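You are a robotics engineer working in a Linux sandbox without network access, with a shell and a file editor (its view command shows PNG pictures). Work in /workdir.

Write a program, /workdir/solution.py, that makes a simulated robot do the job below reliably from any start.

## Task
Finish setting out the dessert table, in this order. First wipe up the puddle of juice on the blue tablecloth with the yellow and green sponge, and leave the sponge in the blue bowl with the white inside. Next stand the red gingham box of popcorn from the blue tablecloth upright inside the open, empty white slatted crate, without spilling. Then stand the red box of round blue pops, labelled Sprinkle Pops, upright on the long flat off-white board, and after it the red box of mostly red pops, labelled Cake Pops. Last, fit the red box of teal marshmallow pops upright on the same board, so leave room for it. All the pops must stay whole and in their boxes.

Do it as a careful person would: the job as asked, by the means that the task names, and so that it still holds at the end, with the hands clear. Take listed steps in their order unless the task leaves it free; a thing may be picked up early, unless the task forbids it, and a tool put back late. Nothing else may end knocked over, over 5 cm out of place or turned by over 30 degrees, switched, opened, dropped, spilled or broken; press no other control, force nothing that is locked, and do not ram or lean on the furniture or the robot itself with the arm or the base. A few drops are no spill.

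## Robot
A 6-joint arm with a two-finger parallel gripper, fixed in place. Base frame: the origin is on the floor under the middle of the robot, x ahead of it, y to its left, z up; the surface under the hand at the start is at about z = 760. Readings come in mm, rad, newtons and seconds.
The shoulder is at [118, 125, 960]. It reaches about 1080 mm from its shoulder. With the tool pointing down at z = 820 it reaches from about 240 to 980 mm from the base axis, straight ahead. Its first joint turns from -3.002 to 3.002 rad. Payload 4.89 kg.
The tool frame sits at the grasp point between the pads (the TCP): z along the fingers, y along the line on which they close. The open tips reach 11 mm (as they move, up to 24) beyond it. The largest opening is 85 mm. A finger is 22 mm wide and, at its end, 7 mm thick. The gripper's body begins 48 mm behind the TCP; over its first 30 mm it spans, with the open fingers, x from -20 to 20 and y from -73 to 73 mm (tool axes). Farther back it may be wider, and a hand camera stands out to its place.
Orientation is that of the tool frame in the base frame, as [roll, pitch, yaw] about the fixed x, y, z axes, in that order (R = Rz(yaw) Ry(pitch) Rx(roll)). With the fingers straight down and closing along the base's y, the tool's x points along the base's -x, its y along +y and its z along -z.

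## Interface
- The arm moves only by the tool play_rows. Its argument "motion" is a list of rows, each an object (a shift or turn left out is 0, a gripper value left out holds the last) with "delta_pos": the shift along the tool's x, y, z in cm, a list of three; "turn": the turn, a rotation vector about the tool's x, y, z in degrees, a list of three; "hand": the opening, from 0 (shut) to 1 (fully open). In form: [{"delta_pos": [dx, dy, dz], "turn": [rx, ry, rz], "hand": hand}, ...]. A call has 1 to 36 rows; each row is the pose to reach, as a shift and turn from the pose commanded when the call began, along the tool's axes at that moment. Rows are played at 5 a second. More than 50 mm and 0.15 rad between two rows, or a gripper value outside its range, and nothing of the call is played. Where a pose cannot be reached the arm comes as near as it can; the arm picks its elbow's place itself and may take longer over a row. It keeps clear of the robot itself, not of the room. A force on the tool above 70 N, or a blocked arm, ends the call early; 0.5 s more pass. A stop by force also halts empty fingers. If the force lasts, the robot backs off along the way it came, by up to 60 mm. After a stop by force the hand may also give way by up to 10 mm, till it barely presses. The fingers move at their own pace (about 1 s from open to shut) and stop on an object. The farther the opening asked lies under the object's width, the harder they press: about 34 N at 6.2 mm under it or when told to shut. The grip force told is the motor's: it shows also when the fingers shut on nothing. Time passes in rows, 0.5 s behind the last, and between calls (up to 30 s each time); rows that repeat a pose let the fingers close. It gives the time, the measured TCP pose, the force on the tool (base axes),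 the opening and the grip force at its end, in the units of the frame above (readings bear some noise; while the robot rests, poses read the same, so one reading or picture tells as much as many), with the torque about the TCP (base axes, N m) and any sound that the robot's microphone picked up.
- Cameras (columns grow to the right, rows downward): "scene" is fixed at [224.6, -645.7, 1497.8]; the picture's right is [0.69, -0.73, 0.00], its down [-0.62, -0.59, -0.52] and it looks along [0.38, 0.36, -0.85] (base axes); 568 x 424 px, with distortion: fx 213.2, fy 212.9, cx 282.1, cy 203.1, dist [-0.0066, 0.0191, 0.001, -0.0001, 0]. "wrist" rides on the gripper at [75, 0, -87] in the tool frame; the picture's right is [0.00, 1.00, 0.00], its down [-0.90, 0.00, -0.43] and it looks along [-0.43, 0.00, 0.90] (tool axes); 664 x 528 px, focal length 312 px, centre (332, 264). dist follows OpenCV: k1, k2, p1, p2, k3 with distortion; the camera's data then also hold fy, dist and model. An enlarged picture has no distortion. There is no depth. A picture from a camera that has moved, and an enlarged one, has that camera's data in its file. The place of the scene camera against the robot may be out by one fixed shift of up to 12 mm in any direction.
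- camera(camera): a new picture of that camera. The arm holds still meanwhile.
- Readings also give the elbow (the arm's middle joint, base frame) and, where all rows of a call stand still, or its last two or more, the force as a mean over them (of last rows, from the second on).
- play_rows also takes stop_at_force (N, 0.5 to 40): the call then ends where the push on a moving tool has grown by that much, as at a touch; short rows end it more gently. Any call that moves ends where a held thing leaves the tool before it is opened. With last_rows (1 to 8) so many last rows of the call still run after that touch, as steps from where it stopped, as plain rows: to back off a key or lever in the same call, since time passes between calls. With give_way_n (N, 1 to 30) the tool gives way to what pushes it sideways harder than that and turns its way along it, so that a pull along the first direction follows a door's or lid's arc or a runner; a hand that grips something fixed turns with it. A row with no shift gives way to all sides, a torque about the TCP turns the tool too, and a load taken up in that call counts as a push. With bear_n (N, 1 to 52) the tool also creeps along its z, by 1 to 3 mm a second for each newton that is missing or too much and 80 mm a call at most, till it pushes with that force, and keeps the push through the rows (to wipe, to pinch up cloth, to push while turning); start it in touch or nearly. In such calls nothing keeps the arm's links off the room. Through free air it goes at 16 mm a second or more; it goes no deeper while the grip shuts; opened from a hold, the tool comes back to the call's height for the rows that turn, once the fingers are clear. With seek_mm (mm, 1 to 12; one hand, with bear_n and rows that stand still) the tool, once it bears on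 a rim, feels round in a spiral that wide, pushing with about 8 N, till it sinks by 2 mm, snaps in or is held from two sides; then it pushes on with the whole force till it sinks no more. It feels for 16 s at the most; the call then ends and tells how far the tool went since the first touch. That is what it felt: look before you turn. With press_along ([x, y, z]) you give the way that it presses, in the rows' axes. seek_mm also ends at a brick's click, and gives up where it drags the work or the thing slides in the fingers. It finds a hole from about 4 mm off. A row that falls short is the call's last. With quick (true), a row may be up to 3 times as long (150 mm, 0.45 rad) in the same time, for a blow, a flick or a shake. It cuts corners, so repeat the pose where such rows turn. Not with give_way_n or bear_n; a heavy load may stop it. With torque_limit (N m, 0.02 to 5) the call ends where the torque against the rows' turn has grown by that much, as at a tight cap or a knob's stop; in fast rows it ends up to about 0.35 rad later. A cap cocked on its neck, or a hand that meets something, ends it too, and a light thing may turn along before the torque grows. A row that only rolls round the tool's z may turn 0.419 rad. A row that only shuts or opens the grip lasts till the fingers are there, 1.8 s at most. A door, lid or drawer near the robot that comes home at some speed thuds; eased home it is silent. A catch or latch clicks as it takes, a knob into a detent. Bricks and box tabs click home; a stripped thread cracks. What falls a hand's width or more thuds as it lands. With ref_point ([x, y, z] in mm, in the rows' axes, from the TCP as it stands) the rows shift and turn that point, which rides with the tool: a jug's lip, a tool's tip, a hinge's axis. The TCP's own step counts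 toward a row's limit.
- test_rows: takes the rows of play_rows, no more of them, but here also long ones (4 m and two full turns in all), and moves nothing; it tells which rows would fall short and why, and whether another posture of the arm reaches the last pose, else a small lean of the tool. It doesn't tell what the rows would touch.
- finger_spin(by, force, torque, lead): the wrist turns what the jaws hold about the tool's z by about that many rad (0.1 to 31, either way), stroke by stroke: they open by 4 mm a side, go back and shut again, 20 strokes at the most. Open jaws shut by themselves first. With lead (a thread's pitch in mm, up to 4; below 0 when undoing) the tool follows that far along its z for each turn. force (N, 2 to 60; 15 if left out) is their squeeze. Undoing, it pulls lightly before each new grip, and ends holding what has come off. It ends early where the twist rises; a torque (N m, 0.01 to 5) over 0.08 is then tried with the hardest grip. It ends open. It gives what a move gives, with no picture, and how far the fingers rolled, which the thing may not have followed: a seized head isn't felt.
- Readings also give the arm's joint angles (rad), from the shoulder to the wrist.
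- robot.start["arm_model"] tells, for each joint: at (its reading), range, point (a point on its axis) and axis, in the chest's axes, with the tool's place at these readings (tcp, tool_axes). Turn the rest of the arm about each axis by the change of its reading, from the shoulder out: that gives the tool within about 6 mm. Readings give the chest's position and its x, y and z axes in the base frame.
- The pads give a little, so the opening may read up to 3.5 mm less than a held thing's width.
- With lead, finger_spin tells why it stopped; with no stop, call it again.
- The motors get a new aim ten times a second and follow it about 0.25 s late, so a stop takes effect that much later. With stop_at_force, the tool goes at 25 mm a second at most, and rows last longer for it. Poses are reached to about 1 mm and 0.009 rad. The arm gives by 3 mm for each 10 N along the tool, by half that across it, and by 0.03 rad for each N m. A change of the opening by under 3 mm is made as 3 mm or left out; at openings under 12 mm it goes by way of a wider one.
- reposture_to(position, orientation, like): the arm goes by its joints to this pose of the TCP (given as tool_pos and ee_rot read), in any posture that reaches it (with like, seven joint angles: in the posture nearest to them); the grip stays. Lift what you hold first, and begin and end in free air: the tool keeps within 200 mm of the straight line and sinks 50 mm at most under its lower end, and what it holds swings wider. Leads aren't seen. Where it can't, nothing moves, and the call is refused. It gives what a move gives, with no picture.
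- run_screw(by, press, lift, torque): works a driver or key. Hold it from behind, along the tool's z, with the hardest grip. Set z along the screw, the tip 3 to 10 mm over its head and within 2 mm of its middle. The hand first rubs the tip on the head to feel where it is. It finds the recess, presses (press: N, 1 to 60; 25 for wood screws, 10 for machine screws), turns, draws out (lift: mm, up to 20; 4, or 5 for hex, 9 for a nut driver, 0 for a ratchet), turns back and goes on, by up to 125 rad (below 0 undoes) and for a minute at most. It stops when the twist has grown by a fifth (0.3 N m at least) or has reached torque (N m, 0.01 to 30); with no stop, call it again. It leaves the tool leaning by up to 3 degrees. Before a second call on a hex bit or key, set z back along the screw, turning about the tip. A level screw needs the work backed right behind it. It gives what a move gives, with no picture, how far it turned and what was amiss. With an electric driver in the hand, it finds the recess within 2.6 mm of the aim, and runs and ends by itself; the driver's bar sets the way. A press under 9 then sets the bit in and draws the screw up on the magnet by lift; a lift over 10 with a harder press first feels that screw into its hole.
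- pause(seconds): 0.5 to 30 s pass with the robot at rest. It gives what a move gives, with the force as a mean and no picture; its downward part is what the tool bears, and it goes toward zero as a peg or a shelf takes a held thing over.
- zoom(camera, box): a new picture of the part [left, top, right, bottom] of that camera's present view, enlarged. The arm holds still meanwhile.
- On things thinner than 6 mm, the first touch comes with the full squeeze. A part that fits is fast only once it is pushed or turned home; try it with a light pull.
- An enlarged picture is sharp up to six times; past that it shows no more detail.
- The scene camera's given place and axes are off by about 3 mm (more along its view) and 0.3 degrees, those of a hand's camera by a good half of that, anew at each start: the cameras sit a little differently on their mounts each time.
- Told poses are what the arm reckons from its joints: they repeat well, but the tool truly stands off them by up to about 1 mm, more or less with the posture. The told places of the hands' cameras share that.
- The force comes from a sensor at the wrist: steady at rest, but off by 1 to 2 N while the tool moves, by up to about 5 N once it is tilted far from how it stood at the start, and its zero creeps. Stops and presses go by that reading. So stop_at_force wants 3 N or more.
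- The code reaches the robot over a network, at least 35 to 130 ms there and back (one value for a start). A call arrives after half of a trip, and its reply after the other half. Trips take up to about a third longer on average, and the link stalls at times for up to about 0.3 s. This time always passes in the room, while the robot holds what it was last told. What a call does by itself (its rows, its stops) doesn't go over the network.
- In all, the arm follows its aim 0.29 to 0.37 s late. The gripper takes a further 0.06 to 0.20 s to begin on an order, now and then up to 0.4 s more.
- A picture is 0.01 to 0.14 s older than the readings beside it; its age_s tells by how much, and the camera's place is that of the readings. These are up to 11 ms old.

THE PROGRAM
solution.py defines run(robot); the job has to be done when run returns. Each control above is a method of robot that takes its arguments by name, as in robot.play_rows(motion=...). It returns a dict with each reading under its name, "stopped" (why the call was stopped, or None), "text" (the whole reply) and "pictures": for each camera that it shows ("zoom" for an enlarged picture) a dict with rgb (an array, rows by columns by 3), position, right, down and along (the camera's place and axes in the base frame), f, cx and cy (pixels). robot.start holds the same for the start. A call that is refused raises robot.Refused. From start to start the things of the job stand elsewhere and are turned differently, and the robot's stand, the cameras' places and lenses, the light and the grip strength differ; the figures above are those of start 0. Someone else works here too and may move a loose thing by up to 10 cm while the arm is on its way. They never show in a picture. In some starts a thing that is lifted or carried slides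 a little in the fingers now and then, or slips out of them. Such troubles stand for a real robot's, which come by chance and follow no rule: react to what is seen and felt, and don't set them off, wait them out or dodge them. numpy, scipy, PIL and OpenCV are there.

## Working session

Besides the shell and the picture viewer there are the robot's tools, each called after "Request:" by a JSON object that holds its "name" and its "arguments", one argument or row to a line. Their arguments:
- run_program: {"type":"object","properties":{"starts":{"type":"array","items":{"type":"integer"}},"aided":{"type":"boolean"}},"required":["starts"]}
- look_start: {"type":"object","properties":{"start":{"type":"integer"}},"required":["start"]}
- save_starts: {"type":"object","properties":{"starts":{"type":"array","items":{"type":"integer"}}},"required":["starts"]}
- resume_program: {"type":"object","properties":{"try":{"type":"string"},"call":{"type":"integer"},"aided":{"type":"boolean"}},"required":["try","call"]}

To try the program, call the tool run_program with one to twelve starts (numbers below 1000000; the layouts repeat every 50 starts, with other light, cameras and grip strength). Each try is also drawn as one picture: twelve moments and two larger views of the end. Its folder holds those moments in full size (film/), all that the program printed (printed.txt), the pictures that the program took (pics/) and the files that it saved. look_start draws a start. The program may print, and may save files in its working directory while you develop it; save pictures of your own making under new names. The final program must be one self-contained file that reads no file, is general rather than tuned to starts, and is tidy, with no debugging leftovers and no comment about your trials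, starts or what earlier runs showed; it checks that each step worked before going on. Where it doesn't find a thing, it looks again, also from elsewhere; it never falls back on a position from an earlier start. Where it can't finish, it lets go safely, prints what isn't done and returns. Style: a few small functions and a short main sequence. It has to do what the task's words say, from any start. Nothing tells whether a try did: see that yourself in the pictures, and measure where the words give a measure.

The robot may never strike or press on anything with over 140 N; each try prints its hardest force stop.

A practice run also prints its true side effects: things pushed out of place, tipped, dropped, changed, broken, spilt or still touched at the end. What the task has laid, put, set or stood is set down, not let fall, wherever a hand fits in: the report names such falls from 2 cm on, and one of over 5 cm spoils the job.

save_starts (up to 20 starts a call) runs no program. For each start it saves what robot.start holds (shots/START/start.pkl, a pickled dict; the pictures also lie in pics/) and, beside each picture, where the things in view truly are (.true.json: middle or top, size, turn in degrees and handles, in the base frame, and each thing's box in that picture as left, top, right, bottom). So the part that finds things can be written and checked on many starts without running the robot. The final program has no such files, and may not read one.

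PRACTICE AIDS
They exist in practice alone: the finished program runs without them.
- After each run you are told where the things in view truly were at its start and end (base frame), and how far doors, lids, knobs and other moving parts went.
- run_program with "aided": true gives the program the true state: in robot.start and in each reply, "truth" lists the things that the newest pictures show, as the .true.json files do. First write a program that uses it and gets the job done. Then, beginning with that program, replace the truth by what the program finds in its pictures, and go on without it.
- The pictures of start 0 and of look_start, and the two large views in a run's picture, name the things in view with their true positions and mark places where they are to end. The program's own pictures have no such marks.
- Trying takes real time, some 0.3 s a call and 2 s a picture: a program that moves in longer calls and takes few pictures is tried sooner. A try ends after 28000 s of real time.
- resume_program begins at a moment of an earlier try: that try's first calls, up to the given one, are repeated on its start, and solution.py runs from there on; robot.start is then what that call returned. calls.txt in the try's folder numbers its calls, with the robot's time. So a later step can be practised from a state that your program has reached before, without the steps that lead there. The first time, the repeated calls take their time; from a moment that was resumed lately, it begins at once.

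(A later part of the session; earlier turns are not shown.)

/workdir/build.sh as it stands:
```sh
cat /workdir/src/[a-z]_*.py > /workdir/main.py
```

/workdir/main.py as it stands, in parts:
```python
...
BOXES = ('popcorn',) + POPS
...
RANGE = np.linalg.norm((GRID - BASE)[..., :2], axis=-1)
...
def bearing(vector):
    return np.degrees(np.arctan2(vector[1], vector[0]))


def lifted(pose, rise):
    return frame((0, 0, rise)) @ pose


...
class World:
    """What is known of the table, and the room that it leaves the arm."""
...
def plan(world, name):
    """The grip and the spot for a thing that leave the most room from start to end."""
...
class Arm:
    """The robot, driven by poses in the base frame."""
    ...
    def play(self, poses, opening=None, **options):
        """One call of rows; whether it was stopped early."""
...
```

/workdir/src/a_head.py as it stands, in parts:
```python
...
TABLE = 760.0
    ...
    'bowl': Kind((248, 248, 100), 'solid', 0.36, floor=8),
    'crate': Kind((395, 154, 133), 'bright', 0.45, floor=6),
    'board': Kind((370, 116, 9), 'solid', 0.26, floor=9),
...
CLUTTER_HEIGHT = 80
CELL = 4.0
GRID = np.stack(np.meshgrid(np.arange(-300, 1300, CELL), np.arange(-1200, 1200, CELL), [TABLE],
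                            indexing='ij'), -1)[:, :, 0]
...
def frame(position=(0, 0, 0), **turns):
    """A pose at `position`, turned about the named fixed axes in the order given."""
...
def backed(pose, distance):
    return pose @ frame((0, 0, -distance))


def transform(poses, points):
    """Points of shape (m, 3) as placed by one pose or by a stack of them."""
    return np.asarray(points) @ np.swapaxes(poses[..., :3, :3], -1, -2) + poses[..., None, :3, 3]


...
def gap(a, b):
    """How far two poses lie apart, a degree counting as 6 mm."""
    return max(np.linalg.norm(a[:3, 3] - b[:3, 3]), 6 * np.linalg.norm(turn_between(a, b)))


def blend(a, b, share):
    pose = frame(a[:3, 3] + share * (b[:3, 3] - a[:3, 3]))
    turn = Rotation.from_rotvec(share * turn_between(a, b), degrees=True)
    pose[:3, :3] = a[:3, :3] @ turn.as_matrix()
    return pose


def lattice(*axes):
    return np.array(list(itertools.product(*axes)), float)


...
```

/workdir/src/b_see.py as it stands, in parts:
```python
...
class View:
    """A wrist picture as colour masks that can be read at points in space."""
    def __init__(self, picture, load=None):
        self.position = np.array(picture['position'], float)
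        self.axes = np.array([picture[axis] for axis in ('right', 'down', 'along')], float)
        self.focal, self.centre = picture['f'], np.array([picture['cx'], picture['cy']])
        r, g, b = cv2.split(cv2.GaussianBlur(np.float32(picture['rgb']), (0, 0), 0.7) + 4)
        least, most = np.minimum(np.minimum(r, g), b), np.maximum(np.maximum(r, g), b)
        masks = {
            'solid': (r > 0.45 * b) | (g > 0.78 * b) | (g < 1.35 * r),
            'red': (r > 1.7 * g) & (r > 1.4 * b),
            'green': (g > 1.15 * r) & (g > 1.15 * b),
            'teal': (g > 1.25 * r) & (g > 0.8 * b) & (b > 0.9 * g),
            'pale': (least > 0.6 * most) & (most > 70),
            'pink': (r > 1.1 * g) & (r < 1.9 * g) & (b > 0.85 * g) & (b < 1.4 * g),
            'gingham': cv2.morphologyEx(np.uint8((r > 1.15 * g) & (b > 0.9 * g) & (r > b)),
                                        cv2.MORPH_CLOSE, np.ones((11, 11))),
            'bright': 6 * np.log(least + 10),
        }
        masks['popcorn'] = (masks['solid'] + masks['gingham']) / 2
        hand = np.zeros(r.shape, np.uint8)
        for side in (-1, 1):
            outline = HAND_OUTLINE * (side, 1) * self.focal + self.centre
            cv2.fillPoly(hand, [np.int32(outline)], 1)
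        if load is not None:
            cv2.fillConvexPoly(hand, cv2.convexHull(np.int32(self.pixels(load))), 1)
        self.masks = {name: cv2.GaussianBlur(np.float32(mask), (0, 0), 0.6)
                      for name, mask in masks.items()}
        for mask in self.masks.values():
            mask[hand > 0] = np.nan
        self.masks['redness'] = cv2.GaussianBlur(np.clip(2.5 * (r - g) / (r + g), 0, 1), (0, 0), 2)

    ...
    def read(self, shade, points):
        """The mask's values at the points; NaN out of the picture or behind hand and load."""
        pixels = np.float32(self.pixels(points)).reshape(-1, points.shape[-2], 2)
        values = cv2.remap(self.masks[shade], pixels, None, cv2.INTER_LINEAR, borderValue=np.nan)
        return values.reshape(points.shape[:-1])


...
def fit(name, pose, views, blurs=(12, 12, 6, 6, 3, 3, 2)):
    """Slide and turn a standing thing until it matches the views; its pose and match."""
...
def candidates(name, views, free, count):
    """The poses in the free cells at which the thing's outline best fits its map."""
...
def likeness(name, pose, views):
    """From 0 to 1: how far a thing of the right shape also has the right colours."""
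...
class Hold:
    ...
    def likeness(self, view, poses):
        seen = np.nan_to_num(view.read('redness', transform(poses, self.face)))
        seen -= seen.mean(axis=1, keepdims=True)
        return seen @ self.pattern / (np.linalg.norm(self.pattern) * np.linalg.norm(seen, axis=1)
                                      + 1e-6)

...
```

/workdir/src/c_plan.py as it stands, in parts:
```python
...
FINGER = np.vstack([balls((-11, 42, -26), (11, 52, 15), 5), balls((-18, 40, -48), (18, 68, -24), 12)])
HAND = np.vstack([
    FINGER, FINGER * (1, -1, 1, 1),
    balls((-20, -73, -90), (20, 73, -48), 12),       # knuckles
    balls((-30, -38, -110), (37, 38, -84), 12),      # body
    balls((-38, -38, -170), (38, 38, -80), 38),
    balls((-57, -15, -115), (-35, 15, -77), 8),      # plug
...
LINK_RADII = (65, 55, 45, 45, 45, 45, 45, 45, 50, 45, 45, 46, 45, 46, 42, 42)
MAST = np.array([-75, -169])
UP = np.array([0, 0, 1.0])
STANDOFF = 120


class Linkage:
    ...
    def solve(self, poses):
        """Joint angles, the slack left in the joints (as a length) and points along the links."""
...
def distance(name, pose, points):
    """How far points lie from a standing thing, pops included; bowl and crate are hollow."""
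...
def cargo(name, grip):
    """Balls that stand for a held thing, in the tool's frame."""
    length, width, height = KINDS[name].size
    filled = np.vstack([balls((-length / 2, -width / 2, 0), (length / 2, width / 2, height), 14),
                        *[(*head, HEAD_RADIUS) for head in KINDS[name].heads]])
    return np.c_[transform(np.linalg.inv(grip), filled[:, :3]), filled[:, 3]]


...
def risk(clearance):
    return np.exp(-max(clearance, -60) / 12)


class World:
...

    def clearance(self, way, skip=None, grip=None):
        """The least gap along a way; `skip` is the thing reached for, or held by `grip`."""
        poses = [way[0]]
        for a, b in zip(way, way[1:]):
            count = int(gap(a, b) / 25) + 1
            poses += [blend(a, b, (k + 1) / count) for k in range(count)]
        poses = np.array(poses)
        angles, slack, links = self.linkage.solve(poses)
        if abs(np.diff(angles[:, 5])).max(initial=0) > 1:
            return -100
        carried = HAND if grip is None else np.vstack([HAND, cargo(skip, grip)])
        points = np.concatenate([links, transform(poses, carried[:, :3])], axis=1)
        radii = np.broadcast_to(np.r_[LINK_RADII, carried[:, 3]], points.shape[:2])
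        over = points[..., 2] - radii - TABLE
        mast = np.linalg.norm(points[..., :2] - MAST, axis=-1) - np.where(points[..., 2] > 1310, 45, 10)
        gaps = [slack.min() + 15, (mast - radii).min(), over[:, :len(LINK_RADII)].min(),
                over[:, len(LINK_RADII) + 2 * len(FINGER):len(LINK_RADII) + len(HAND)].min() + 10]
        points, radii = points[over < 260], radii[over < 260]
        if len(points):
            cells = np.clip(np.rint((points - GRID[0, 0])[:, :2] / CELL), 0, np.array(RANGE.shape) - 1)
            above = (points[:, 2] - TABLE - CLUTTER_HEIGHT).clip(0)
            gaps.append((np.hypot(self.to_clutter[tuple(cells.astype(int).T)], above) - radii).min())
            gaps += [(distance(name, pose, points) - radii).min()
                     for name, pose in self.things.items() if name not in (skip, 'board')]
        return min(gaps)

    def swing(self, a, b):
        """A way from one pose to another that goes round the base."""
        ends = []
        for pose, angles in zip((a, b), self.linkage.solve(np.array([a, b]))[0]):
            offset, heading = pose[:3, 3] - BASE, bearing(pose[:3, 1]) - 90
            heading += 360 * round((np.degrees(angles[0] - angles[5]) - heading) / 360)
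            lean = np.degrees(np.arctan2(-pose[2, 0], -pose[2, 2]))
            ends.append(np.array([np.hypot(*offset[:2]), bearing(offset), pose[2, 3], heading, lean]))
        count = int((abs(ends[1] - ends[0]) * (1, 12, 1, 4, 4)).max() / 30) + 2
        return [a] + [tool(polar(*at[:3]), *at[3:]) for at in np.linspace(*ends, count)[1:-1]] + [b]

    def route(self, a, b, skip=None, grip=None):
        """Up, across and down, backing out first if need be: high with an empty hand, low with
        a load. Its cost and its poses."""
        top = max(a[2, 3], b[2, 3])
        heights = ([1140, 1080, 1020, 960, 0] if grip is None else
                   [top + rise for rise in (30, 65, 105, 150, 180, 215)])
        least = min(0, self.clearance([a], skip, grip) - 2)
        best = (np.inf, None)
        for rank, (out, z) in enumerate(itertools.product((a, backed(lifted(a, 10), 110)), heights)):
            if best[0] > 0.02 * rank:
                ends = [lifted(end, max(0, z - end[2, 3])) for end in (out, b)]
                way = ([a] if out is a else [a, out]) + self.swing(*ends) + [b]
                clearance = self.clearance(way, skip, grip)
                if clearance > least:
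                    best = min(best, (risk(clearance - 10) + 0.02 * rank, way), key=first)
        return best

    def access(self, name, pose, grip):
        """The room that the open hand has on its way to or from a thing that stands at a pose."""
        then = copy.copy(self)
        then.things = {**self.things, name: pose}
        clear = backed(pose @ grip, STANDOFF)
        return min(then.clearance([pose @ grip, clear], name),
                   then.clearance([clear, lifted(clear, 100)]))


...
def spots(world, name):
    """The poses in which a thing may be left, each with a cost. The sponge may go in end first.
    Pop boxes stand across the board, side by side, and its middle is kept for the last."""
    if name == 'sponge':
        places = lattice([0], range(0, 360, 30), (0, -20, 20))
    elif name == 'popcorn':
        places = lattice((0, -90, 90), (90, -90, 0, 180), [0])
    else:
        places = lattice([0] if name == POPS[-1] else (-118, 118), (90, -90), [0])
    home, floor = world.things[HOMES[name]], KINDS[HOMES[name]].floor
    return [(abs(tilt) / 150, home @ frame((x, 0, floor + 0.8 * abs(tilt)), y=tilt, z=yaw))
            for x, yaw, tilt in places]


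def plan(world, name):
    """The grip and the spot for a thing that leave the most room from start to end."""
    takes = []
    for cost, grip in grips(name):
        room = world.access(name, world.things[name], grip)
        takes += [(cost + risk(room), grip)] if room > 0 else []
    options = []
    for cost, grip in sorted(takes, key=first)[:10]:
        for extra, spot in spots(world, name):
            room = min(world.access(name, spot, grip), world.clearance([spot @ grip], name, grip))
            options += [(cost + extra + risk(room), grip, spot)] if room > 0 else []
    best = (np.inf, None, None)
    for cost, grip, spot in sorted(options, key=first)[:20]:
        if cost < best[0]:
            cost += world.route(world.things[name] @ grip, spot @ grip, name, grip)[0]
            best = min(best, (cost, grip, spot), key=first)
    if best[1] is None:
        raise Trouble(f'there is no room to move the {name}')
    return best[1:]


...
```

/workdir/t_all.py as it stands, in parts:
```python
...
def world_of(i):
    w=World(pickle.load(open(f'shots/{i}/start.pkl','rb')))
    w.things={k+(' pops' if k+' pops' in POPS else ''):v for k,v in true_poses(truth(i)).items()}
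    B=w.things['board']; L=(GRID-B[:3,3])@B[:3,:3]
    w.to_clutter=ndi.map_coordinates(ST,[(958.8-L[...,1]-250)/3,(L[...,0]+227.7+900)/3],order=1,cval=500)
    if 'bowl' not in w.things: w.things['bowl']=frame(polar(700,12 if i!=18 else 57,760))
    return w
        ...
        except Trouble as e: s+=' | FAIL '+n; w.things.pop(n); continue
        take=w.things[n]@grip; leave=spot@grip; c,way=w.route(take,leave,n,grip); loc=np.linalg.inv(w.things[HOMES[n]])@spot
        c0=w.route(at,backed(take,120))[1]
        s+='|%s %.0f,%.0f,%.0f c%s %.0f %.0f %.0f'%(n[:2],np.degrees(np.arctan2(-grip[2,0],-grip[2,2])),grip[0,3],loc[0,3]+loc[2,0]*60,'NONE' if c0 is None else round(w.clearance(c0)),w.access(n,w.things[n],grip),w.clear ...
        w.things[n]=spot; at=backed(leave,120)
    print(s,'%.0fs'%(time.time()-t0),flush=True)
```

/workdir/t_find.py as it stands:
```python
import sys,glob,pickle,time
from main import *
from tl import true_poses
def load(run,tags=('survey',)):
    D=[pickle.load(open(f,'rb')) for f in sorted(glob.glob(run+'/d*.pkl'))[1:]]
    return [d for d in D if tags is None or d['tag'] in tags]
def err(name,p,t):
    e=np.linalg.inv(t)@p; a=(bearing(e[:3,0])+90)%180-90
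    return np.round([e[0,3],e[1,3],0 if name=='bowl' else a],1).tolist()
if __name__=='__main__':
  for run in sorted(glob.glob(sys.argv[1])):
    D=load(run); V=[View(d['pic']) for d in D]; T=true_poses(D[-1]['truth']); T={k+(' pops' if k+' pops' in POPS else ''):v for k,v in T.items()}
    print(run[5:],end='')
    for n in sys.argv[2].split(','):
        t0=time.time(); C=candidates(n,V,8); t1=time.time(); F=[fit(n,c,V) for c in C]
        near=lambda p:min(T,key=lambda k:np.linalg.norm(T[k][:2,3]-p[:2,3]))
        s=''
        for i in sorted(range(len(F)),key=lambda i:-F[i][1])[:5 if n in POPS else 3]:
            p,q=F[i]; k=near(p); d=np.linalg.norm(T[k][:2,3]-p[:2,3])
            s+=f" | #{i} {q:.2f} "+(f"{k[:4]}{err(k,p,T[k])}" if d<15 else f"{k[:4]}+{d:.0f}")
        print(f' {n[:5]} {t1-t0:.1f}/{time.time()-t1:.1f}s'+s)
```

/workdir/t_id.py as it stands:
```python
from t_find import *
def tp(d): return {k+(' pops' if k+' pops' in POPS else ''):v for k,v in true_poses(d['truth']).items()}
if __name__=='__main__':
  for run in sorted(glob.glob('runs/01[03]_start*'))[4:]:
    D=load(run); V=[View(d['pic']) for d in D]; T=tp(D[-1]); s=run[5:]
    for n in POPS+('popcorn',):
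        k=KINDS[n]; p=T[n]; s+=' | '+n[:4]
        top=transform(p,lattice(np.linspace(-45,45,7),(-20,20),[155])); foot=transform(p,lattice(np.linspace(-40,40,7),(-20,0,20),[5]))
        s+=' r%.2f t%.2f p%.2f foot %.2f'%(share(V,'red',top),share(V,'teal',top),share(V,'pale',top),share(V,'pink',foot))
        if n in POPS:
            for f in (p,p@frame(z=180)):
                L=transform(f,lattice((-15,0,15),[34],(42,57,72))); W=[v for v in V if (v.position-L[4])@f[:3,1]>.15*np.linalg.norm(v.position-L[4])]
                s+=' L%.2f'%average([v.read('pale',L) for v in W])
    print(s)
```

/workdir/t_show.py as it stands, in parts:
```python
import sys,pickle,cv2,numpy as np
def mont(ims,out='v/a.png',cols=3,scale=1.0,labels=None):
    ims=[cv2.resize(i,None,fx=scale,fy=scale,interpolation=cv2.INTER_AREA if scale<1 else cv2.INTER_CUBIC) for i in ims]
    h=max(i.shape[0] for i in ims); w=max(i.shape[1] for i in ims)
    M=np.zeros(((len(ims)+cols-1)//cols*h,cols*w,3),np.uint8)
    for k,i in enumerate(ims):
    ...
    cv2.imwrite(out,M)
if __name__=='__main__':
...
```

View /workdir/runs/016_start100/film.png

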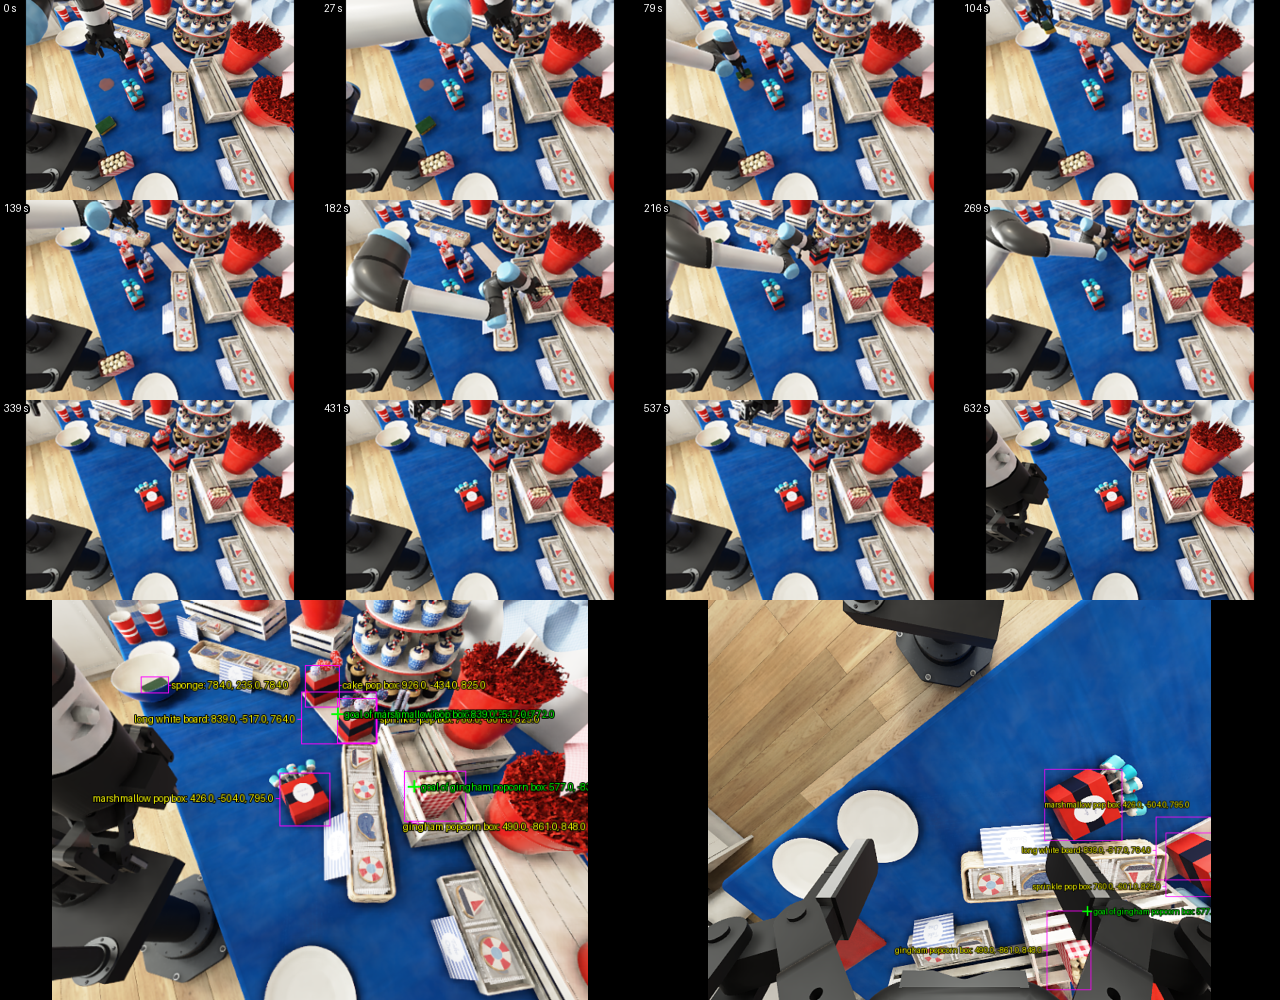

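```bash
cd /workdir; awk '/plan popcorn/{f=1} f' runs/016_start27/log.txt | grep -v -E "travel done|look|moved $" | cut -c1-150 | sed -n '6,14p'; cat > solution.py <<'E'
import sys,pickle; sys.path.insert(0,'/workdir')
from main import *
def run(robot):
    arm=Arm(robot); p0=arm.pose; z=0
    for k in range(9):
        rows=[lifted(p0,z+d) for d in (5,15,20)]; z+=20
        arm.play(rows); r=arm.reading
        print(round(r['time'],1),round(r['tool_pos'][2]-p0[2,3]),r['ft_force'],r['torque'],r['gripper_width'],r['gripper_force'],(r['stopped'] or '')[:50],[ (t['name'],t.get('centre')) for t in r.get('truth',[]) if t['name']=='marshmallow pop box'])
        pickle.dump(dict(pic=robot.camera(camera='wrist')['pictures']['wrist']),open('d%03d.pkl'%k,'wb'))
        if r['gripper_force']<2: break
E
```

```text
   play 1 60.0 {} [  88.9 -427.9  907.5] F [-0.1  0.2  1.7] w 61.7 2.6 
   play 1 56.95 {} [  88.8 -427.9  907.6] F [-0.3  0.2  2. ] w 61.2 10.4 
   play 1 53.9 {} [  88.8 -427.8  907.7] F [-0.3  0.4  1.9] w 60.5 19.6 
pick done t=286
follow 0.0 total x0.0 z-0.0 tilt -0.0 like 0.94
   play 26 None {} [ 160.8 -554.1 1064.7] F [-0.2  0.8  1.6] w 53.5 0.2 stopped in row 7: the held thing left the tool; the commanded pose is 
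TROUBLE in set_down the popcorn slipped out of the fingers
   play 1 85.0 {} [ 160.7 -554.  1064.6] F [-0.2  0.5  1.4] w 85.2 0.0 
withdraw done t=295
```

Request:
{"name": "resume_program", "arguments": {
  "try": "016_start100",
  "call": 128,
  "aided": true
}}

```text
start 100: the program ran to its end; ended at 297 s after 8 calls; force stops 0; side effects: mallow box tipped; mallow pop tipped; mallow pop tipped; mallow pop tipped; mallow pop tipped; mallow pop tipped; picture: runs/017_start100/film.png
truly, at the start (base frame, mm): sponge middle [208.0, -293.0, 776.0]; gingham popcorn box middle [46.0, -457.0, 842.0], turned -52.0 degrees; right popcorn crate top [577.0, -832.0, 766.0], turned -157.0 degrees; sprinkle pop box middle [615.0, -403.0, 816.0], turned -135.0 degrees; long white board middle [839.0, -517.0, 764.0], turned -135.0 degrees; cake pop box middle [707.0, -240.0, 816.0], turned -135.0 degrees; marshmallow pop box middle [403.0, -403.0, 816.0], turned -135.0 degrees; marshmallow pop middle [407.0, -378.0, 864.0], turned -135.0 degrees; marshmallow pop middle [391.0, -395.0, 865.0], turned -135.0 degrees; marshmallow pop middle [420.0, -408.0, 866.0], turned -135.0 degrees; marshmallow pop middle [404.0, -425.0, 868.0], turned -135.0 degrees; marshmallow pop middle [436.0, -392.0, 862.0], turned -134.0 degrees; marshmallow pop middle [425.0, -362.0, 859.0], turned -136.0 degrees; marshmallow pop middle [388.0, -440.0, 865.0], turned -136.0 degrees; marshmallow pop middle [376.0, -411.0, 859.0], turned -134.0 degrees; marshmallow pop middle [359.0, -428.0, 864.0], turned -134.0 degrees
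truly, at the end (base frame, mm): sponge middle [784.0, 235.0, 784.0]; gingham popcorn box middle [490.0, -861.0, 848.0], turned 114.0 degrees; right popcorn crate top [577.0, -832.0, 766.0], turned -157.0 degrees; sprinkle pop box middle [760.0, -601.0, 825.0], turned 134.0 degrees; long white board middle [839.0, -517.0, 764.0], turned -135.0 degrees; cake pop box middle [926.0, -434.0, 825.0], turned 136.0 degrees; marshmallow pop box middle [390.0, -414.0, 867.0], turned -135.0 degrees; marshmallow pop middle [376.0, -410.0, 916.0], turned -138.0 degrees; marshmallow pop middle [389.0, -437.0, 926.0], turned -132.0 degrees; marshmallow pop middle [360.0, -424.0, 929.0], turned -134.0 degrees; marshmallow pop middle [405.0, -422.0, 921.0], turned -135.0 degrees; marshmallow pop middle [391.0, -394.0, 914.0], turned -134.0 degrees; marshmallow pop middle [419.0, -408.0, 910.0], turned -130.0 degrees; marshmallow pop middle [407.0, -379.0, 905.0], turned -136.0 degrees; marshmallow pop middle [433.0, -393.0, 899.0], turned -134.0 degrees; marshmallow pop middle [421.0, -365.0, 891.0], turned -136.0 degrees
truly, parts that move: right medium pinwheel vanes turns from 0 (shut) to 360 (open) degrees: 0 at the start, 0 to 0 on the way, 0 at the end
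292.0 20 [1.2, 0.5, -2.2] [-0.13, 0.03, 0.05] 68.4 18.6  [('marshmallow pop box', [403.0, -402.0, 835.0])]
293.5 40 [1.5, 0.8, -2.6] [-0.11, 0.01, 0.08] 68.4 18.7  [('marshmallow pop box', [403.0, -401.0, 856.0])]
294.9 60 [1.4, 0.6, -2.1] [-0.15, 0.06, 0.09] 68.4 19.1  [('marshmallow pop box', [403.0, -402.0, 876.0])]
296.4 80 [1.3, 0.7, -2.0] [-0.12, 0.03, 0.06] 68.9 0.8  [('marshmallow pop box', [402.0, -403.0, 895.0])]
```

```bash
cd /workdir; awk '/wipe done/{f=1} f' runs/016_start27/log.txt | grep -v -E "travel done|moved $|follow" | cut -c1-150 | sed -n '1,16p'; grep -E "^plan|^update" runs/016_start27/log.txt | cut -c1-250; cat > t_crate.py <<'E'
from t_id import *
import re
run=sys.argv[1]; a,b=map(int,sys.argv[2:4]); n=sys.argv[4]
V=[View(pickle.load(open(f'{run}/d{k:03d}.pkl','rb'))['pic']) for k in range(a,b+1)]
for g in candidates(n,V,RANGE<1150,10):
    p,q=fit(n,g,V); print(g[:2,3],round(bearing(g[:3,0])),p[:2,3].round(),round(bearing(p[:3,0]),1),'%.2f %.2f'%(q,likeness(n,p,V)))
E
python t_crate.py runs/016_start104 1 9 crate; python t_show.py 3 0.7 runs/016_start104/d00[89].pkl runs/016_start27/d01[789].pkl
```

```text
wipe done t=92
  look 16
  look 17
   play 24 None {'stop_at_force': 4.5} [651.2  23.2 939.7] F [-0.1 -0.3 -0.5] w 44.4 5.4 
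   play 24 None {'stop_at_force': 4.5} [650.9  22.5 830.9] F [-0.4  0.  -0.6] w 44.4 5.9 
   play 15 None {'stop_at_force': 4.5} [651.6  22.3 807.8] F [ 0.9 -1.8  1.3] w 44.9 5.5 
  look 18
   play 4 None {'stop_at_force': 4.5} [651.1  22.7 831.5] F [-0.2 -0.3 -0.6] w 44.4 5.6 
   play 15 None {'stop_at_force': 4.5} [651.2  22.7 807.1] F [ 1.3 -2.3  1.8] w 44.9 5.8 
  look 19
   play 4 None {'stop_at_force': 4.5} [651.1  22.7 830.9] F [ 0.  -0.4 -0.6] w 44.4 5.0 
   play 15 None {'stop_at_force': 4.5} [651.3  22.3 807. ] F [ 0.9 -1.9  1.7] w 44.9 6.7 
  look 20
   play 4 None {'stop_at_force': 4.5} [651.7  22.8 831.5] F [-0.1 -0.2 -0.6] w 44.4 5.1 
   play 15 None {'stop_at_force': 4.5} [650.7  22.3 807.2] F [ 1.4 -2.4  2. ] w 44.9 6.1 
  look 21
update bowl(647 28 760 0.0) crat(543 -866 760 24.2) boar(804 -552 760 44.7) spon(467 -334 760 123.4) mars(369 -438 760 45.8) cake(672 -275 760 44.9) spri(580 -437 760 46.1) popc(85 -456 760 79.1) puddle 7936
plan sponge lean 30 x 18 spot (647 28 784 -60.0) access 29 24
update bowl(647 29 760 0.0) crat(543 -867 760 23.7) boar(804 -551 760 45.6) spon(467 -333 760 122.5) mars(369 -439 760 45.1) cake(672 -274 760 44.4) spri(580 -436 760 45.8) popc(85 -457 760 78.1) puddle 80
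plan sponge lean 30 x 0 spot (647 29 784 30.0) access 23 26
plan popcorn lean 35 x 31 spot (543 -867 766 113.7) access 18 30
update bowl(647 29 760 0.0) spon(655 31 787 23.2) crat(542 -867 760 23.8) boar(804 -552 760 45.0) mars(369 -438 760 46.1) cake(671 -274 760 44.2) spri(581 -436 760 44.3) popc(131 -471 760 86.2) puddle 0
plan popcorn lean 25 x 31 spot (542 -867 766 113.8) access 33 30
plan sprinkle pops lean 45 x -32 spot (721 -635 769 -45.0) access 32 12
plan cake pops lean 55 x -34 spot (887 -469 769 -45.0) access 32 44
plan marshmallow pops lean 70 x -34 spot (804 -552 769 -45.0) access 24 19
[ 612. -860.] 25 [ 615. -864.] 23.5 0.30 1.00
[ 600. -972.] 114 [ 602. -975.] 112.3 0.13 0.90
[-216. -592.] 46 [-218. -594.] 47.4 0.22 1.00
[ 516. -904.] 23 [ 520. -905.] 23.4 0.20 0.95
[ 592. -816.] 23 [ 594. -816.] 23.6 0.26 0.85
[ 556. -884.] 25 [ 554. -891.] 23.9 0.21 0.93
[ 496. -912.] 23 [ 503. -912.] 23.1 0.20 0.94
[ 504. -656.] 16 [ 490. -663.] 13.9 0.13 0.76
[ 588. -784.] 14 [ 592. -785.] 14.1 0.13 0.91
[ 644. -832.] 18 [ 656. -828.] 18.2 0.16 0.95
```

View /workdir/v/a.png

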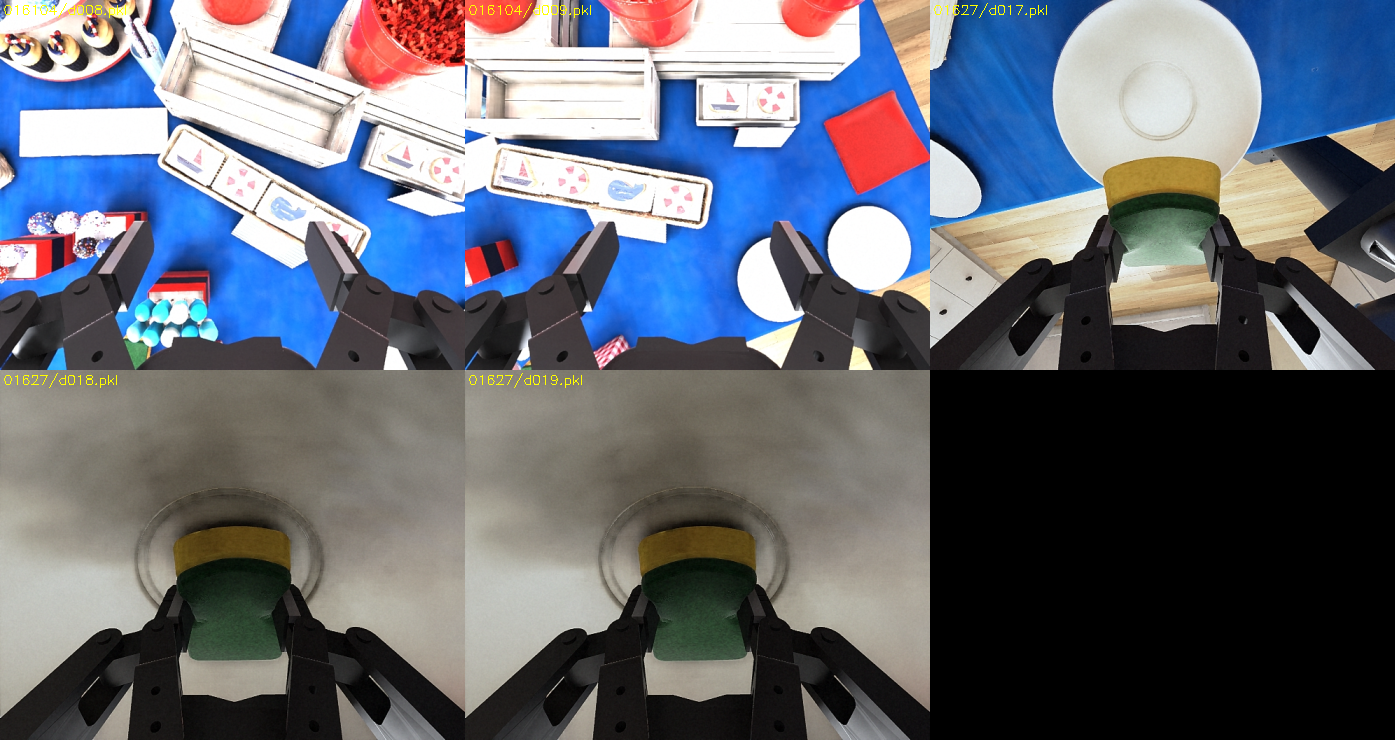

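```bash
cd /workdir; cat > t_crate.py <<'E'
from t_id import *
import main
sets=[(r,1,9) for r in sorted(glob.glob('runs/013*')+glob.glob('runs/016*'))]+[('runs/016_start104',10,18),('runs/016_start104',19,27)]
def variants(rgb):
    r,g,b=cv2.split(cv2.GaussianBlur(np.float32(rgb),(0,0),0.7)+4); least=np.minimum(np.minimum(r,g),b)
    yield 3*np.log((least+10)/(269-least))
    yield 2.5*np.log((least+10)/(262-least))
for run,a,b in sets[int(sys.argv[1])::2]:
    P=[pickle.load(open(f'{run}/d{k:03d}.pkl','rb'))['pic'] for k in range(a,b+1) if glob.glob(f'{run}/d{k:03d}.pkl')]
    V=[View(p) for p in P]; s=run[5:]
    for j in range(3):
        if j:
            for v,p in zip(V,P): v.masks['bright']=np.where(np.isnan(v.masks['solid']),np.nan,cv2.GaussianBlur(list(variants(p['rgb']))[j-1],(0,0),0.6)).astype(np.float32)
        F=[fit('crate',g,V) for g in candidates('crate',V,RANGE<1150,7)]; F=[(p,q*likeness('crate',p,V),i) for i,(p,q) in enumerate(F)]; F.sort(key=lambda f:-f[1])
        p,q,i=F[0]; o=[f for f in F if np.linalg.norm((f[0]-p)[:3,3])>12]; far=[f for f in F if np.linalg.norm((f[0]-p)[:3,3])>150]
        s+=' | #%d %.0f %.0f %.1f: %.2f next %.2f far %.2f'%(i,p[0,3],p[1,3],bearing(p[:3,0]),q,o[0][1],far[0][1] if far else 0)
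    print(s,flush=True)
E
python t_crate.py 0 > v/p0.txt & python t_crate.py 1 > v/p1.txt; wait; sort v/p0.txt v/p1.txt
```

```text
013_start103 | #0 612 -794 23.7: 0.69 next 0.48 far 0.37 | #0 611 -795 23.8: 0.78 next 0.56 far 0.44 | #0 611 -795 23.8: 0.78 next 0.55 far 0.44
013_start105 | #0 614 -793 23.8: 0.68 next 0.50 far 0.38 | #0 614 -794 23.9: 0.70 next 0.52 far 0.41 | #0 613 -794 23.8: 0.70 next 0.52 far 0.40
013_start106 | #0 575 -905 23.6: 0.63 next 0.40 far 0.12 | #0 574 -903 23.4: 0.72 next 0.49 far 0.22 | #0 574 -902 23.6: 0.70 next 0.48 far 0.21
013_start128 | #0 578 -833 23.7: 0.64 next 0.43 far 0.00 | #0 578 -833 23.7: 0.70 next 0.50 far 0.44 | #0 578 -833 23.7: 0.69 next 0.50 far 0.44
013_start14 | #0 575 -832 23.8: 0.64 next 0.45 far 0.00 | #0 574 -832 23.4: 0.80 next 0.54 far 0.43 | #0 574 -832 23.4: 0.80 next 0.55 far 0.46
013_start159 | #0 578 -830 23.8: 0.62 next 0.43 far 0.00 | #0 577 -831 23.8: 0.67 next 0.49 far 0.39 | #0 577 -831 23.8: 0.66 next 0.48 far 0.38
013_start49 | #0 576 -829 23.8: 0.66 next 0.45 far 0.00 | #0 577 -829 23.9: 0.71 next 0.49 far 0.41 | #0 577 -829 23.9: 0.71 next 0.51 far 0.41
013_start68 | #0 995 -130 68.6: 0.65 next 0.51 far 0.00 | #0 995 -130 68.6: 0.71 next 0.48 far 0.00 | #0 995 -130 68.6: 0.71 next 0.47 far 0.41
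016_start100 | #0 575 -832 23.7: 0.55 next 0.41 far 0.00 | #0 575 -832 23.8: 0.58 next 0.41 far 0.32 | #0 575 -832 23.7: 0.57 next 0.41 far 0.32
016_start103 | #0 612 -795 23.8: 0.62 next 0.41 far 0.00 | #0 612 -795 23.9: 0.70 next 0.46 far 0.00 | #0 612 -795 23.9: 0.69 next 0.46 far 0.00
016_start104 | #0 614 -865 23.6: 0.30 next 0.23 far 0.15 | #0 615 -864 23.6: 0.41 next 0.24 far 0.23 | #0 615 -864 23.6: 0.44 next 0.26 far 0.25
016_start104 | #0 614 -866 23.1: 0.30 next 0.24 far 0.20 | #0 613 -865 23.4: 0.40 next 0.31 far 0.21 | #0 615 -865 23.4: 0.45 next 0.32 far 0.29
016_start104 | #0 615 -864 23.5: 0.30 next 0.22 far 0.22 | #0 614 -864 23.6: 0.43 next 0.27 far 0.05 | #0 614 -864 23.6: 0.45 next 0.30 far 0.30
016_start106 | #0 575 -904 23.4: 0.60 next 0.36 far 0.26 | #0 574 -902 23.7: 0.71 next 0.45 far 0.35 | #0 574 -903 23.6: 0.71 next 0.45 far 0.35
016_start27 | #0 543 -866 24.2: 0.66 next 0.40 far 0.18 | #0 542 -866 24.2: 0.69 next 0.45 far 0.20 | #0 543 -866 24.2: 0.68 next 0.43 far 0.19
016_start68 | #0 996 -130 68.6: 0.58 next 0.41 far 0.00 | #0 995 -130 68.6: 0.65 next 0.45 far 0.00 | #0 995 -130 68.6: 0.64 next 0.44 far 0.00
```

```bash
cd /workdir; python - <<'E'
p='src/b_see.py'; s=open(p).read()
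s=s.replace("'bright': 6 * np.log(least + 10),","'bright': 2.5 * np.log((least + 10) / (262 - least)),")
open(p,'w').write(s)
p='src/a_head.py'; s=open(p).read()
s=s.replace("'bright', 0.45, floor=6","'bright', 0.3, floor=6")
open(p,'w').write(s)
p='src/c_plan.py'; s=open(p).read()
old=s[s.index("    def route(self"):s.index("    def access(self")]
new='''    def choose(self, ways, load=(), limit=np.inf):
        """Of ways given with a cost, the cheapest once its tightness is counted in."""
        least = min(0, self.clearance(ways[0][1][:1], *load) - 2)
        best = (limit, None)
        for cost, way in sorted(ways, key=first):
            if cost < best[0] and (room := self.room(way, *load)).min() > least:
                best = min(best, (cost + risk(room - 10).sum() / 5, way), key=first)
        return best

    def route(self, a, b):
        """A way for the empty hand: up, backing out first if need be, across and down."""
        ways = []
        for out, z in itertools.product((a, backed(a, 100)), (1140, 1080, 1020, 960, 0)):
            ends = [lifted(end, max(0, z - end[2, 3])) for end in (out, b)]
            ways.append((0.02 * len(ways), [a, out, *self.swing(*ends), b]))
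        return self.choose(ways)[1]

    def haul(self, a, b, name, grip, limit=np.inf):
        """A way for a load, with its cost. It stays low, where a slip does the least harm, and
        rises only for what it has to get over."""
        low = max(a[2, 3], b[2, 3] + HOVER)
        ways = []
        for out, lead in itertools.product((a, backed(lifted(a, 10), 110)), (0, 140)):
            entry = frame(-lead * np.cross(UP, b[:3, 1]) * -1) @ b
            path = self.swing(*(lifted(end, max(0, low - end[2, 3])) for end in (out, entry)))
            path += [lifted(b, low - b[2, 3])]
            for share, rise in [(0, 0), *itertools.product((0, 0.3, 0.45, 0.6), (45, 90, 135, 165, 195))]:
                k = int(share * len(path))
                way = [a, out, *path[:k + 1], *[lifted(pose, rise) for pose in path[k:]], b]
                places = np.array(way)[:, :3, 3]
                steps = np.linalg.norm(np.diff(places, axis=0), axis=1)
                drops = (places[1:, 2] + places[:-1, 2]) / 2 - grip[2, 3] - TABLE
                ways.append((steps @ drops / 80000, way))
        return self.choose(ways, (name, grip), limit)

'''
new=new.replace("frame(-lead * np.cross(UP, b[:3, 1]) * -1)","frame(lead * np.cross(UP, b[:3, 1]))")
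s=s.replace(old,new)
old=s[s.index("    def clearance(self"):s.index("    def swing(self")]
new='''    def room(self, way, skip=None, grip=None):
        """The least gap at each step of a way; `skip` is the thing reached for, or held by `grip`."""
        poses = np.array(subdivide(way, 25))
        angles, slack, links = self.linkage.solve(poses)
        carried = HAND if grip is None else np.vstack([HAND, cargo(skip, grip)])
        points = np.concatenate([links, transform(poses, carried[:, :3])], axis=1)
        radii = np.broadcast_to(np.r_[LINK_RADII, carried[:, 3]], points.shape[:2])
        over = points[..., 2] - radii - TABLE
        gaps = np.linalg.norm(points[..., :2] - MAST, axis=-1) - radii
        gaps -= np.where(points[..., 2] > 1310, 45, 10)
        for part in (slice(len(LINK_RADII)), slice(len(LINK_RADII) + 2 * len(FINGER),
                                                   len(LINK_RADII) + len(HAND))):
            gaps[:, part] = np.minimum(gaps[:, part], over[:, part] + 10)
        near = over < 260
        gaps[near] = np.minimum(gaps[near], self.apart(points[near], skip) - radii[near])
        slack[1:][abs(np.diff(angles[:, 5])) > 1] = -100
        return np.minimum(gaps.min(axis=1), slack + 15)

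    def apart(self, points, skip):
        """How far points lie from the nearest thing on the table."""
        cells = np.rint((points - GRID[0, 0])[:, :2] / CELL).clip(0, np.array(RANGE.shape) - 1)
        above = (points[:, 2] - TABLE - CLUTTER_HEIGHT).clip(0)
        return np.min([np.hypot(self.to_clutter[tuple(cells.astype(int).T)], above)]
                      + [distance(name, pose, points) for name, pose in self.things.items()
                         if name not in (skip, 'board')], axis=0)

    def clearance(self, way, *load):
        return self.room(way, *load).min()

'''
s=s.replace(old,new)
s=s.replace("return np.exp(-max(clearance, -60) / 12)","return np.exp(-np.maximum(clearance, -60) / 12)")
s=s.replace("STANDOFF = 120\n","STANDOFF = 120\nHOVER = 20\n")
s=s.replace("cost += world.route(world.things[name] @ grip, spot @ grip, name, grip)[0]\n            best = min(best, (cost, grip, spot), key=first)",
"extra, way = world.haul(world.things[name] @ grip, spot @ grip, name, grip, best[0] - cost)\n            best = (cost + extra, grip, spot) if way else best")
s=s.replace("floor + 0.8 * abs(tilt)","floor")
open(p,'w').write(s)
p='src/a_head.py'; s=open(p).read()
s=s.replace('''def lattice(*axes):''','''def subdivide(way, step):
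    poses = [way[0]]
    for a, b in zip(way, way[1:]):
        count = int(np.ceil(gap(a, b) / step - 1e-6))
        poses += [b if k == count else blend(a, b, k / count) for k in range(1, count + 1)]
    return poses


def lattice(*axes):''')
open(p,'w').write(s)
s=open('t_all.py').read()
s=s.replace("c,way=w.route(take,leave,n,grip)","c,way=w.haul(take,leave,n,grip); P=np.array(way)[:,:3,3]; st=np.linalg.norm(np.diff(P,axis=0),axis=1); hi=(P[1:,2]+P[:-1,2])/2-grip[2,3]-760>45").replace("c0=w.route(at,backed(take,120))[1]","c0=w.route(at,backed(take,120))")
s=s.replace("        w.things[n]=spot;","        s+=' H%.0f/%.0f'%(st[hi].sum(),st.sum())\n        w.things[n]=spot;")
open('t_all.py','w').write(s)
E
sh build.sh; python t_all.py 0 3 6 8 > v/p0.txt & python t_all.py 18 27 49 9 > v/p1.txt; wait; cat v/p0.txt v/p1.txt
```

```text
0|sp 0,0,0 c30 41 29 29 H710/1111|po 45,-31,-90 c43 20 14 29 H857/974|sp 45,-32,-118 c50 35 22 19 H184/347|ca 55,-34,118 c43 23 23 43 H460/489|ma 70,-34,-0 c24 36 17 18 H0/532 31s
3|sp 0,0,0 c38 57 29 29 H552/773|po 25,-31,-90 c77 29 14 30 H910/936|sp 45,-32,-118 c50 36 27 26 H183/346|ca 50,-34,118 c45 25 25 44 H337/519|ma 70,-34,0 c26 28 17 18 H0/532 31s
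6|sp -20,0,0 c35 32 28 29 H540/755|po 35,-31,-90 c6 6 2 30 H882/908|sp 45,-32,-118 c50 35 15 13 H183/347|ca 55,-34,118 c43 31 31 41 H460/489|ma 70,-34,-0 c39 38 17 18 H0/532 21s
8|sp 0,0,0 c37 46 29 29 H531/744|po 35,31,-0 c56 44 14 30 H804/974|sp 45,-32,-118 c50 35 15 12 H184/347|ca 55,-34,118 c43 33 33 43 H459/488|ma 70,-34,0 c23 37 17 18 H0/531 24s
18|sp -20,0,0 c38 23 23 28 H1062/1062|po 45,-31,-90 c25 54 14 29 H862/979|sp 45,-32,-118 c50 35 32 26 H253/347|ca 50,-34,118 c44 16 16 44 H337/519|ma 70,-34,0 c37 35 17 18 H0/531 44s
27|sp 20,18,21 c34 19 17 30 H716/716|po 35,31,-90 c41 14 14 30 H747/904|sp 45,-32,-118 c50 35 15 12 H184/347|ca 55,-34,118 c43 33 33 43 H459/488|ma 70,-34,0 c23 37 17 18 H0/531 31s
49|sp 0,0,0 c17 34 29 29 H1288/1288|po 35,-31,-90 c19 19 14 30 H811/837|sp 45,-32,-118 c50 35 23 19 H184/347|ca 55,-34,118 c43 23 23 42 H461/490|ma 70,-34,-0 c24 37 17 18 H0/532 45s
9|sp 0,18,0 c18 6 6 24 H1079/1079|po 45,-31,-90 c62 44 14 29 H809/835|sp 45,-32,-118 c50 35 22 19 H184/347|ca 55,-34,118 c43 23 23 43 H460/489|ma 70,-34,-0 c24 36 17 18 H0/532 40s
```

```bash
cd /workdir; cat > t_prof.py <<'E'
from t_all import *
import main
i=int(sys.argv[1]); w=world_of(i); del w.things['sponge']
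for n in BOXES:
    grip,spot=plan(w,n); a=w.things[n]@grip; b=spot@grip
    got=[]; ch=World.choose; World.choose=lambda s,ways,*k:got.extend(ways); w.haul(a,b,n,grip); World.choose=ch
    print(n,'lean %.0f'%np.degrees(np.arctan2(-grip[2,0],-grip[2,2])),grip[0,3])
    for k in ((0,21) if n!='popcorn' else (0,4,9,14,19)):
        c,way=got[k]; print(k,'%.2f'%c,w.room(way,n,grip).round().astype(int).tolist())
    w.things[n]=spot
E
python t_prof.py 0; python t_prof.py 3 | head -6
```

```text
popcorn lean 45 -31.0
0 0.19 [20, 19, 19, 23, 28, 33, 37, 42, 41, 34, 26, 23, 17, 15, 16, 19, 24, 29, 25, 15, 4, -10, -14, -14, -14, -14, -14, -14, -14, -14, -14, -14, -14, -14, -14, -14, -14, -14, -14, -14, -14, -14, -14, -14, -8, 3, 14, 14]
4 1.80 [20, 19, 19, 18, 19, 19, 20, 21, 22, 22, 25, 27, 30, 33, 36, 39, 42, 45, 48, 51, 54, 56, 59, 61, 64, 66, 68, 70, 72, 74, 77, 79, 81, 83, 85, 87, 90, 92, 94, 89, 78, 68, 62, 58, 58, 58, 58, 58, 58, 58, 58, 58, 60, 63, 42, 24, 14, 14, 14, 14, 14, 14]
9 1.45 [20, 19, 19, 23, 28, 33, 37, 42, 41, 34, 26, 23, 17, 15, 16, 19, 24, 24, 24, 35, 52, 64, 62, 61, 64, 66, 68, 70, 72, 74, 77, 79, 81, 83, 85, 87, 90, 92, 94, 89, 78, 68, 62, 58, 58, 58, 58, 58, 58, 58, 58, 58, 60, 63, 42, 24, 14, 14, 14, 14, 14, 14]
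14 1.30 [20, 19, 19, 23, 28, 33, 37, 42, 41, 34, 26, 23, 17, 15, 16, 19, 24, 29, 25, 15, 4, -10, -14, -14, -7, 17, 40, 64, 76, 74, 77, 79, 81, 83, 85, 87, 90, 92, 94, 89, 78, 68, 62, 58, 58, 58, 58, 58, 58, 58, 58, 58, 60, 63, 42, 24, 14, 14, 14, 14, 14, 14]
19 1.09 [20, 19, 19, 23, 28, 33, 37, 42, 41, 34, 26, 23, 17, 15, 16, 19, 24, 29, 25, 15, 4, -10, -14, -14, -14, -14, -14, -14, -14, -14, -14, -14, -7, 17, 40, 64, 87, 92, 94, 89, 78, 68, 62, 58, 58, 58, 58, 58, 58, 58, 58, 58, 60, 63, 42, 24, 14, 14, 14, 14, 14, 14]
sprinkle pops lean 45 -31.5
0 0.09 [35, 35, 35, 40, 46, 51, 57, 64, 63, 55, 47, 39, 32, 26, 20, 15, 12, 9, 7, 6, 6, 7, 9, 14, 19, 26, 34, 22]
21 0.09 [35, 35, 35, 35, 34, 34, 34, 35, 37, 39, 42, 42, 36, 30, 24, 19, 15, 11, 8, 5, 2, 1, 0, 1, 3, 1, -1, -4, -4, -4, 3, 16, 34, 22]
cake pops lean 55 -34.0
0 0.10 [23, 37, 52, 42, 32, 22, 12, 2, -6, -14, -20, -26, -31, -34, -38, -40, -41, -35, -27, -15, -1, 14, 30, 45, 56, 58, 59, 43]
21 0.11 [23, 37, 52, 42, 33, 24, 16, 8, 2, -4, -9, -13, -17, -21, -24, -27, -30, -31, -31, -28, -21, -10, 2, 15, 29, 44, 47, 48, 49, 47, 47, 51, 59, 43]
marshmallow pops lean 70 -34.0
0 0.17 [46, 61, 66, 63, 55, 57, 56, 53, 50, 45, 38, 34, 34, 37, 44, 54, 39, 23, 7, -7, -20, -21, -17, -16, -7, -4, 3, 16, 17, 18]
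21 0.19 [46, 61, 66, 52, 50, 49, 49, 49, 51, 44, 37, 34, 34, 40, 49, 61, 74, 75, 73, 70, 65, 59, 55, 53, 52, 54, 48, 42, 39, 38, 35, 28, 17, 18]
popcorn lean 25 -31.0
0 0.19 [29, 37, 47, 40, 35, 31, 30, 29, 29, 28, 28, 28, 29, 31, 31, 30, 31, 33, 22, 4, -14, -14, -14, -14, -14, -14, -14, -14, -14, -14, -14, -14, -14, -14, -14, -14, -14, -14, -14, -14, -14, -14, -14, 0, 14, 14]
4 1.79 [29, 37, 47, 66, 87, 88, 89, 89, 89, 89, 91, 93, 95, 87, 78, 70, 63, 57, 52, 49, 47, 48, 51, 54, 58, 62, 65, 70, 77, 84, 91, 92, 94, 96, 98, 101, 103, 94, 83, 74, 66, 61, 58, 58, 58, 58, 58, 58, 58, 58, 57, 45, 42, 24, 14, 14, 14, 14, 14, 14]
9 1.46 [29, 37, 47, 40, 35, 31, 30, 29, 29, 28, 28, 28, 29, 31, 31, 36, 36, 36, 36, 36, 39, 48, 51, 54, 58, 62, 65, 70, 77, 84, 91, 92, 94, 96, 98, 101, 103, 94, 83, 74, 66, 61, 58, 58, 58, 58, 58, 58, 58, 58, 57, 45, 42, 24, 14, 14, 14, 14, 14, 14]
14 1.24 [29, 37, 47, 40, 35, 31, 30, 29, 29, 28, 28, 28, 29, 31, 31, 30, 31, 33, 22, 4, -14, -14, -14, -14, -7, 17, 40, 64, 78, 84, 91, 92, 94, 96, 98, 101, 103, 94, 83, 74, 66, 61, 58, 58, 58, 58, 58, 58, 58, 58, 57, 45, 42, 24, 14, 14, 14, 14, 14, 14]
19 1.08 [29, 37, 47, 40, 35, 31, 30, 29, 29, 28, 28, 28, 29, 31, 31, 30, 31, 33, 22, 4, -14, -14, -14, -14, -14, -14, -14, -14, -14, -14, -7, 17, 40, 64, 87, 101, 103, 94, 83, 74, 66, 61, 58, 58, 58, 58, 58, 58, 58, 58, 57, 45, 42, 24, 14, 14, 14, 14, 14, 14]
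```

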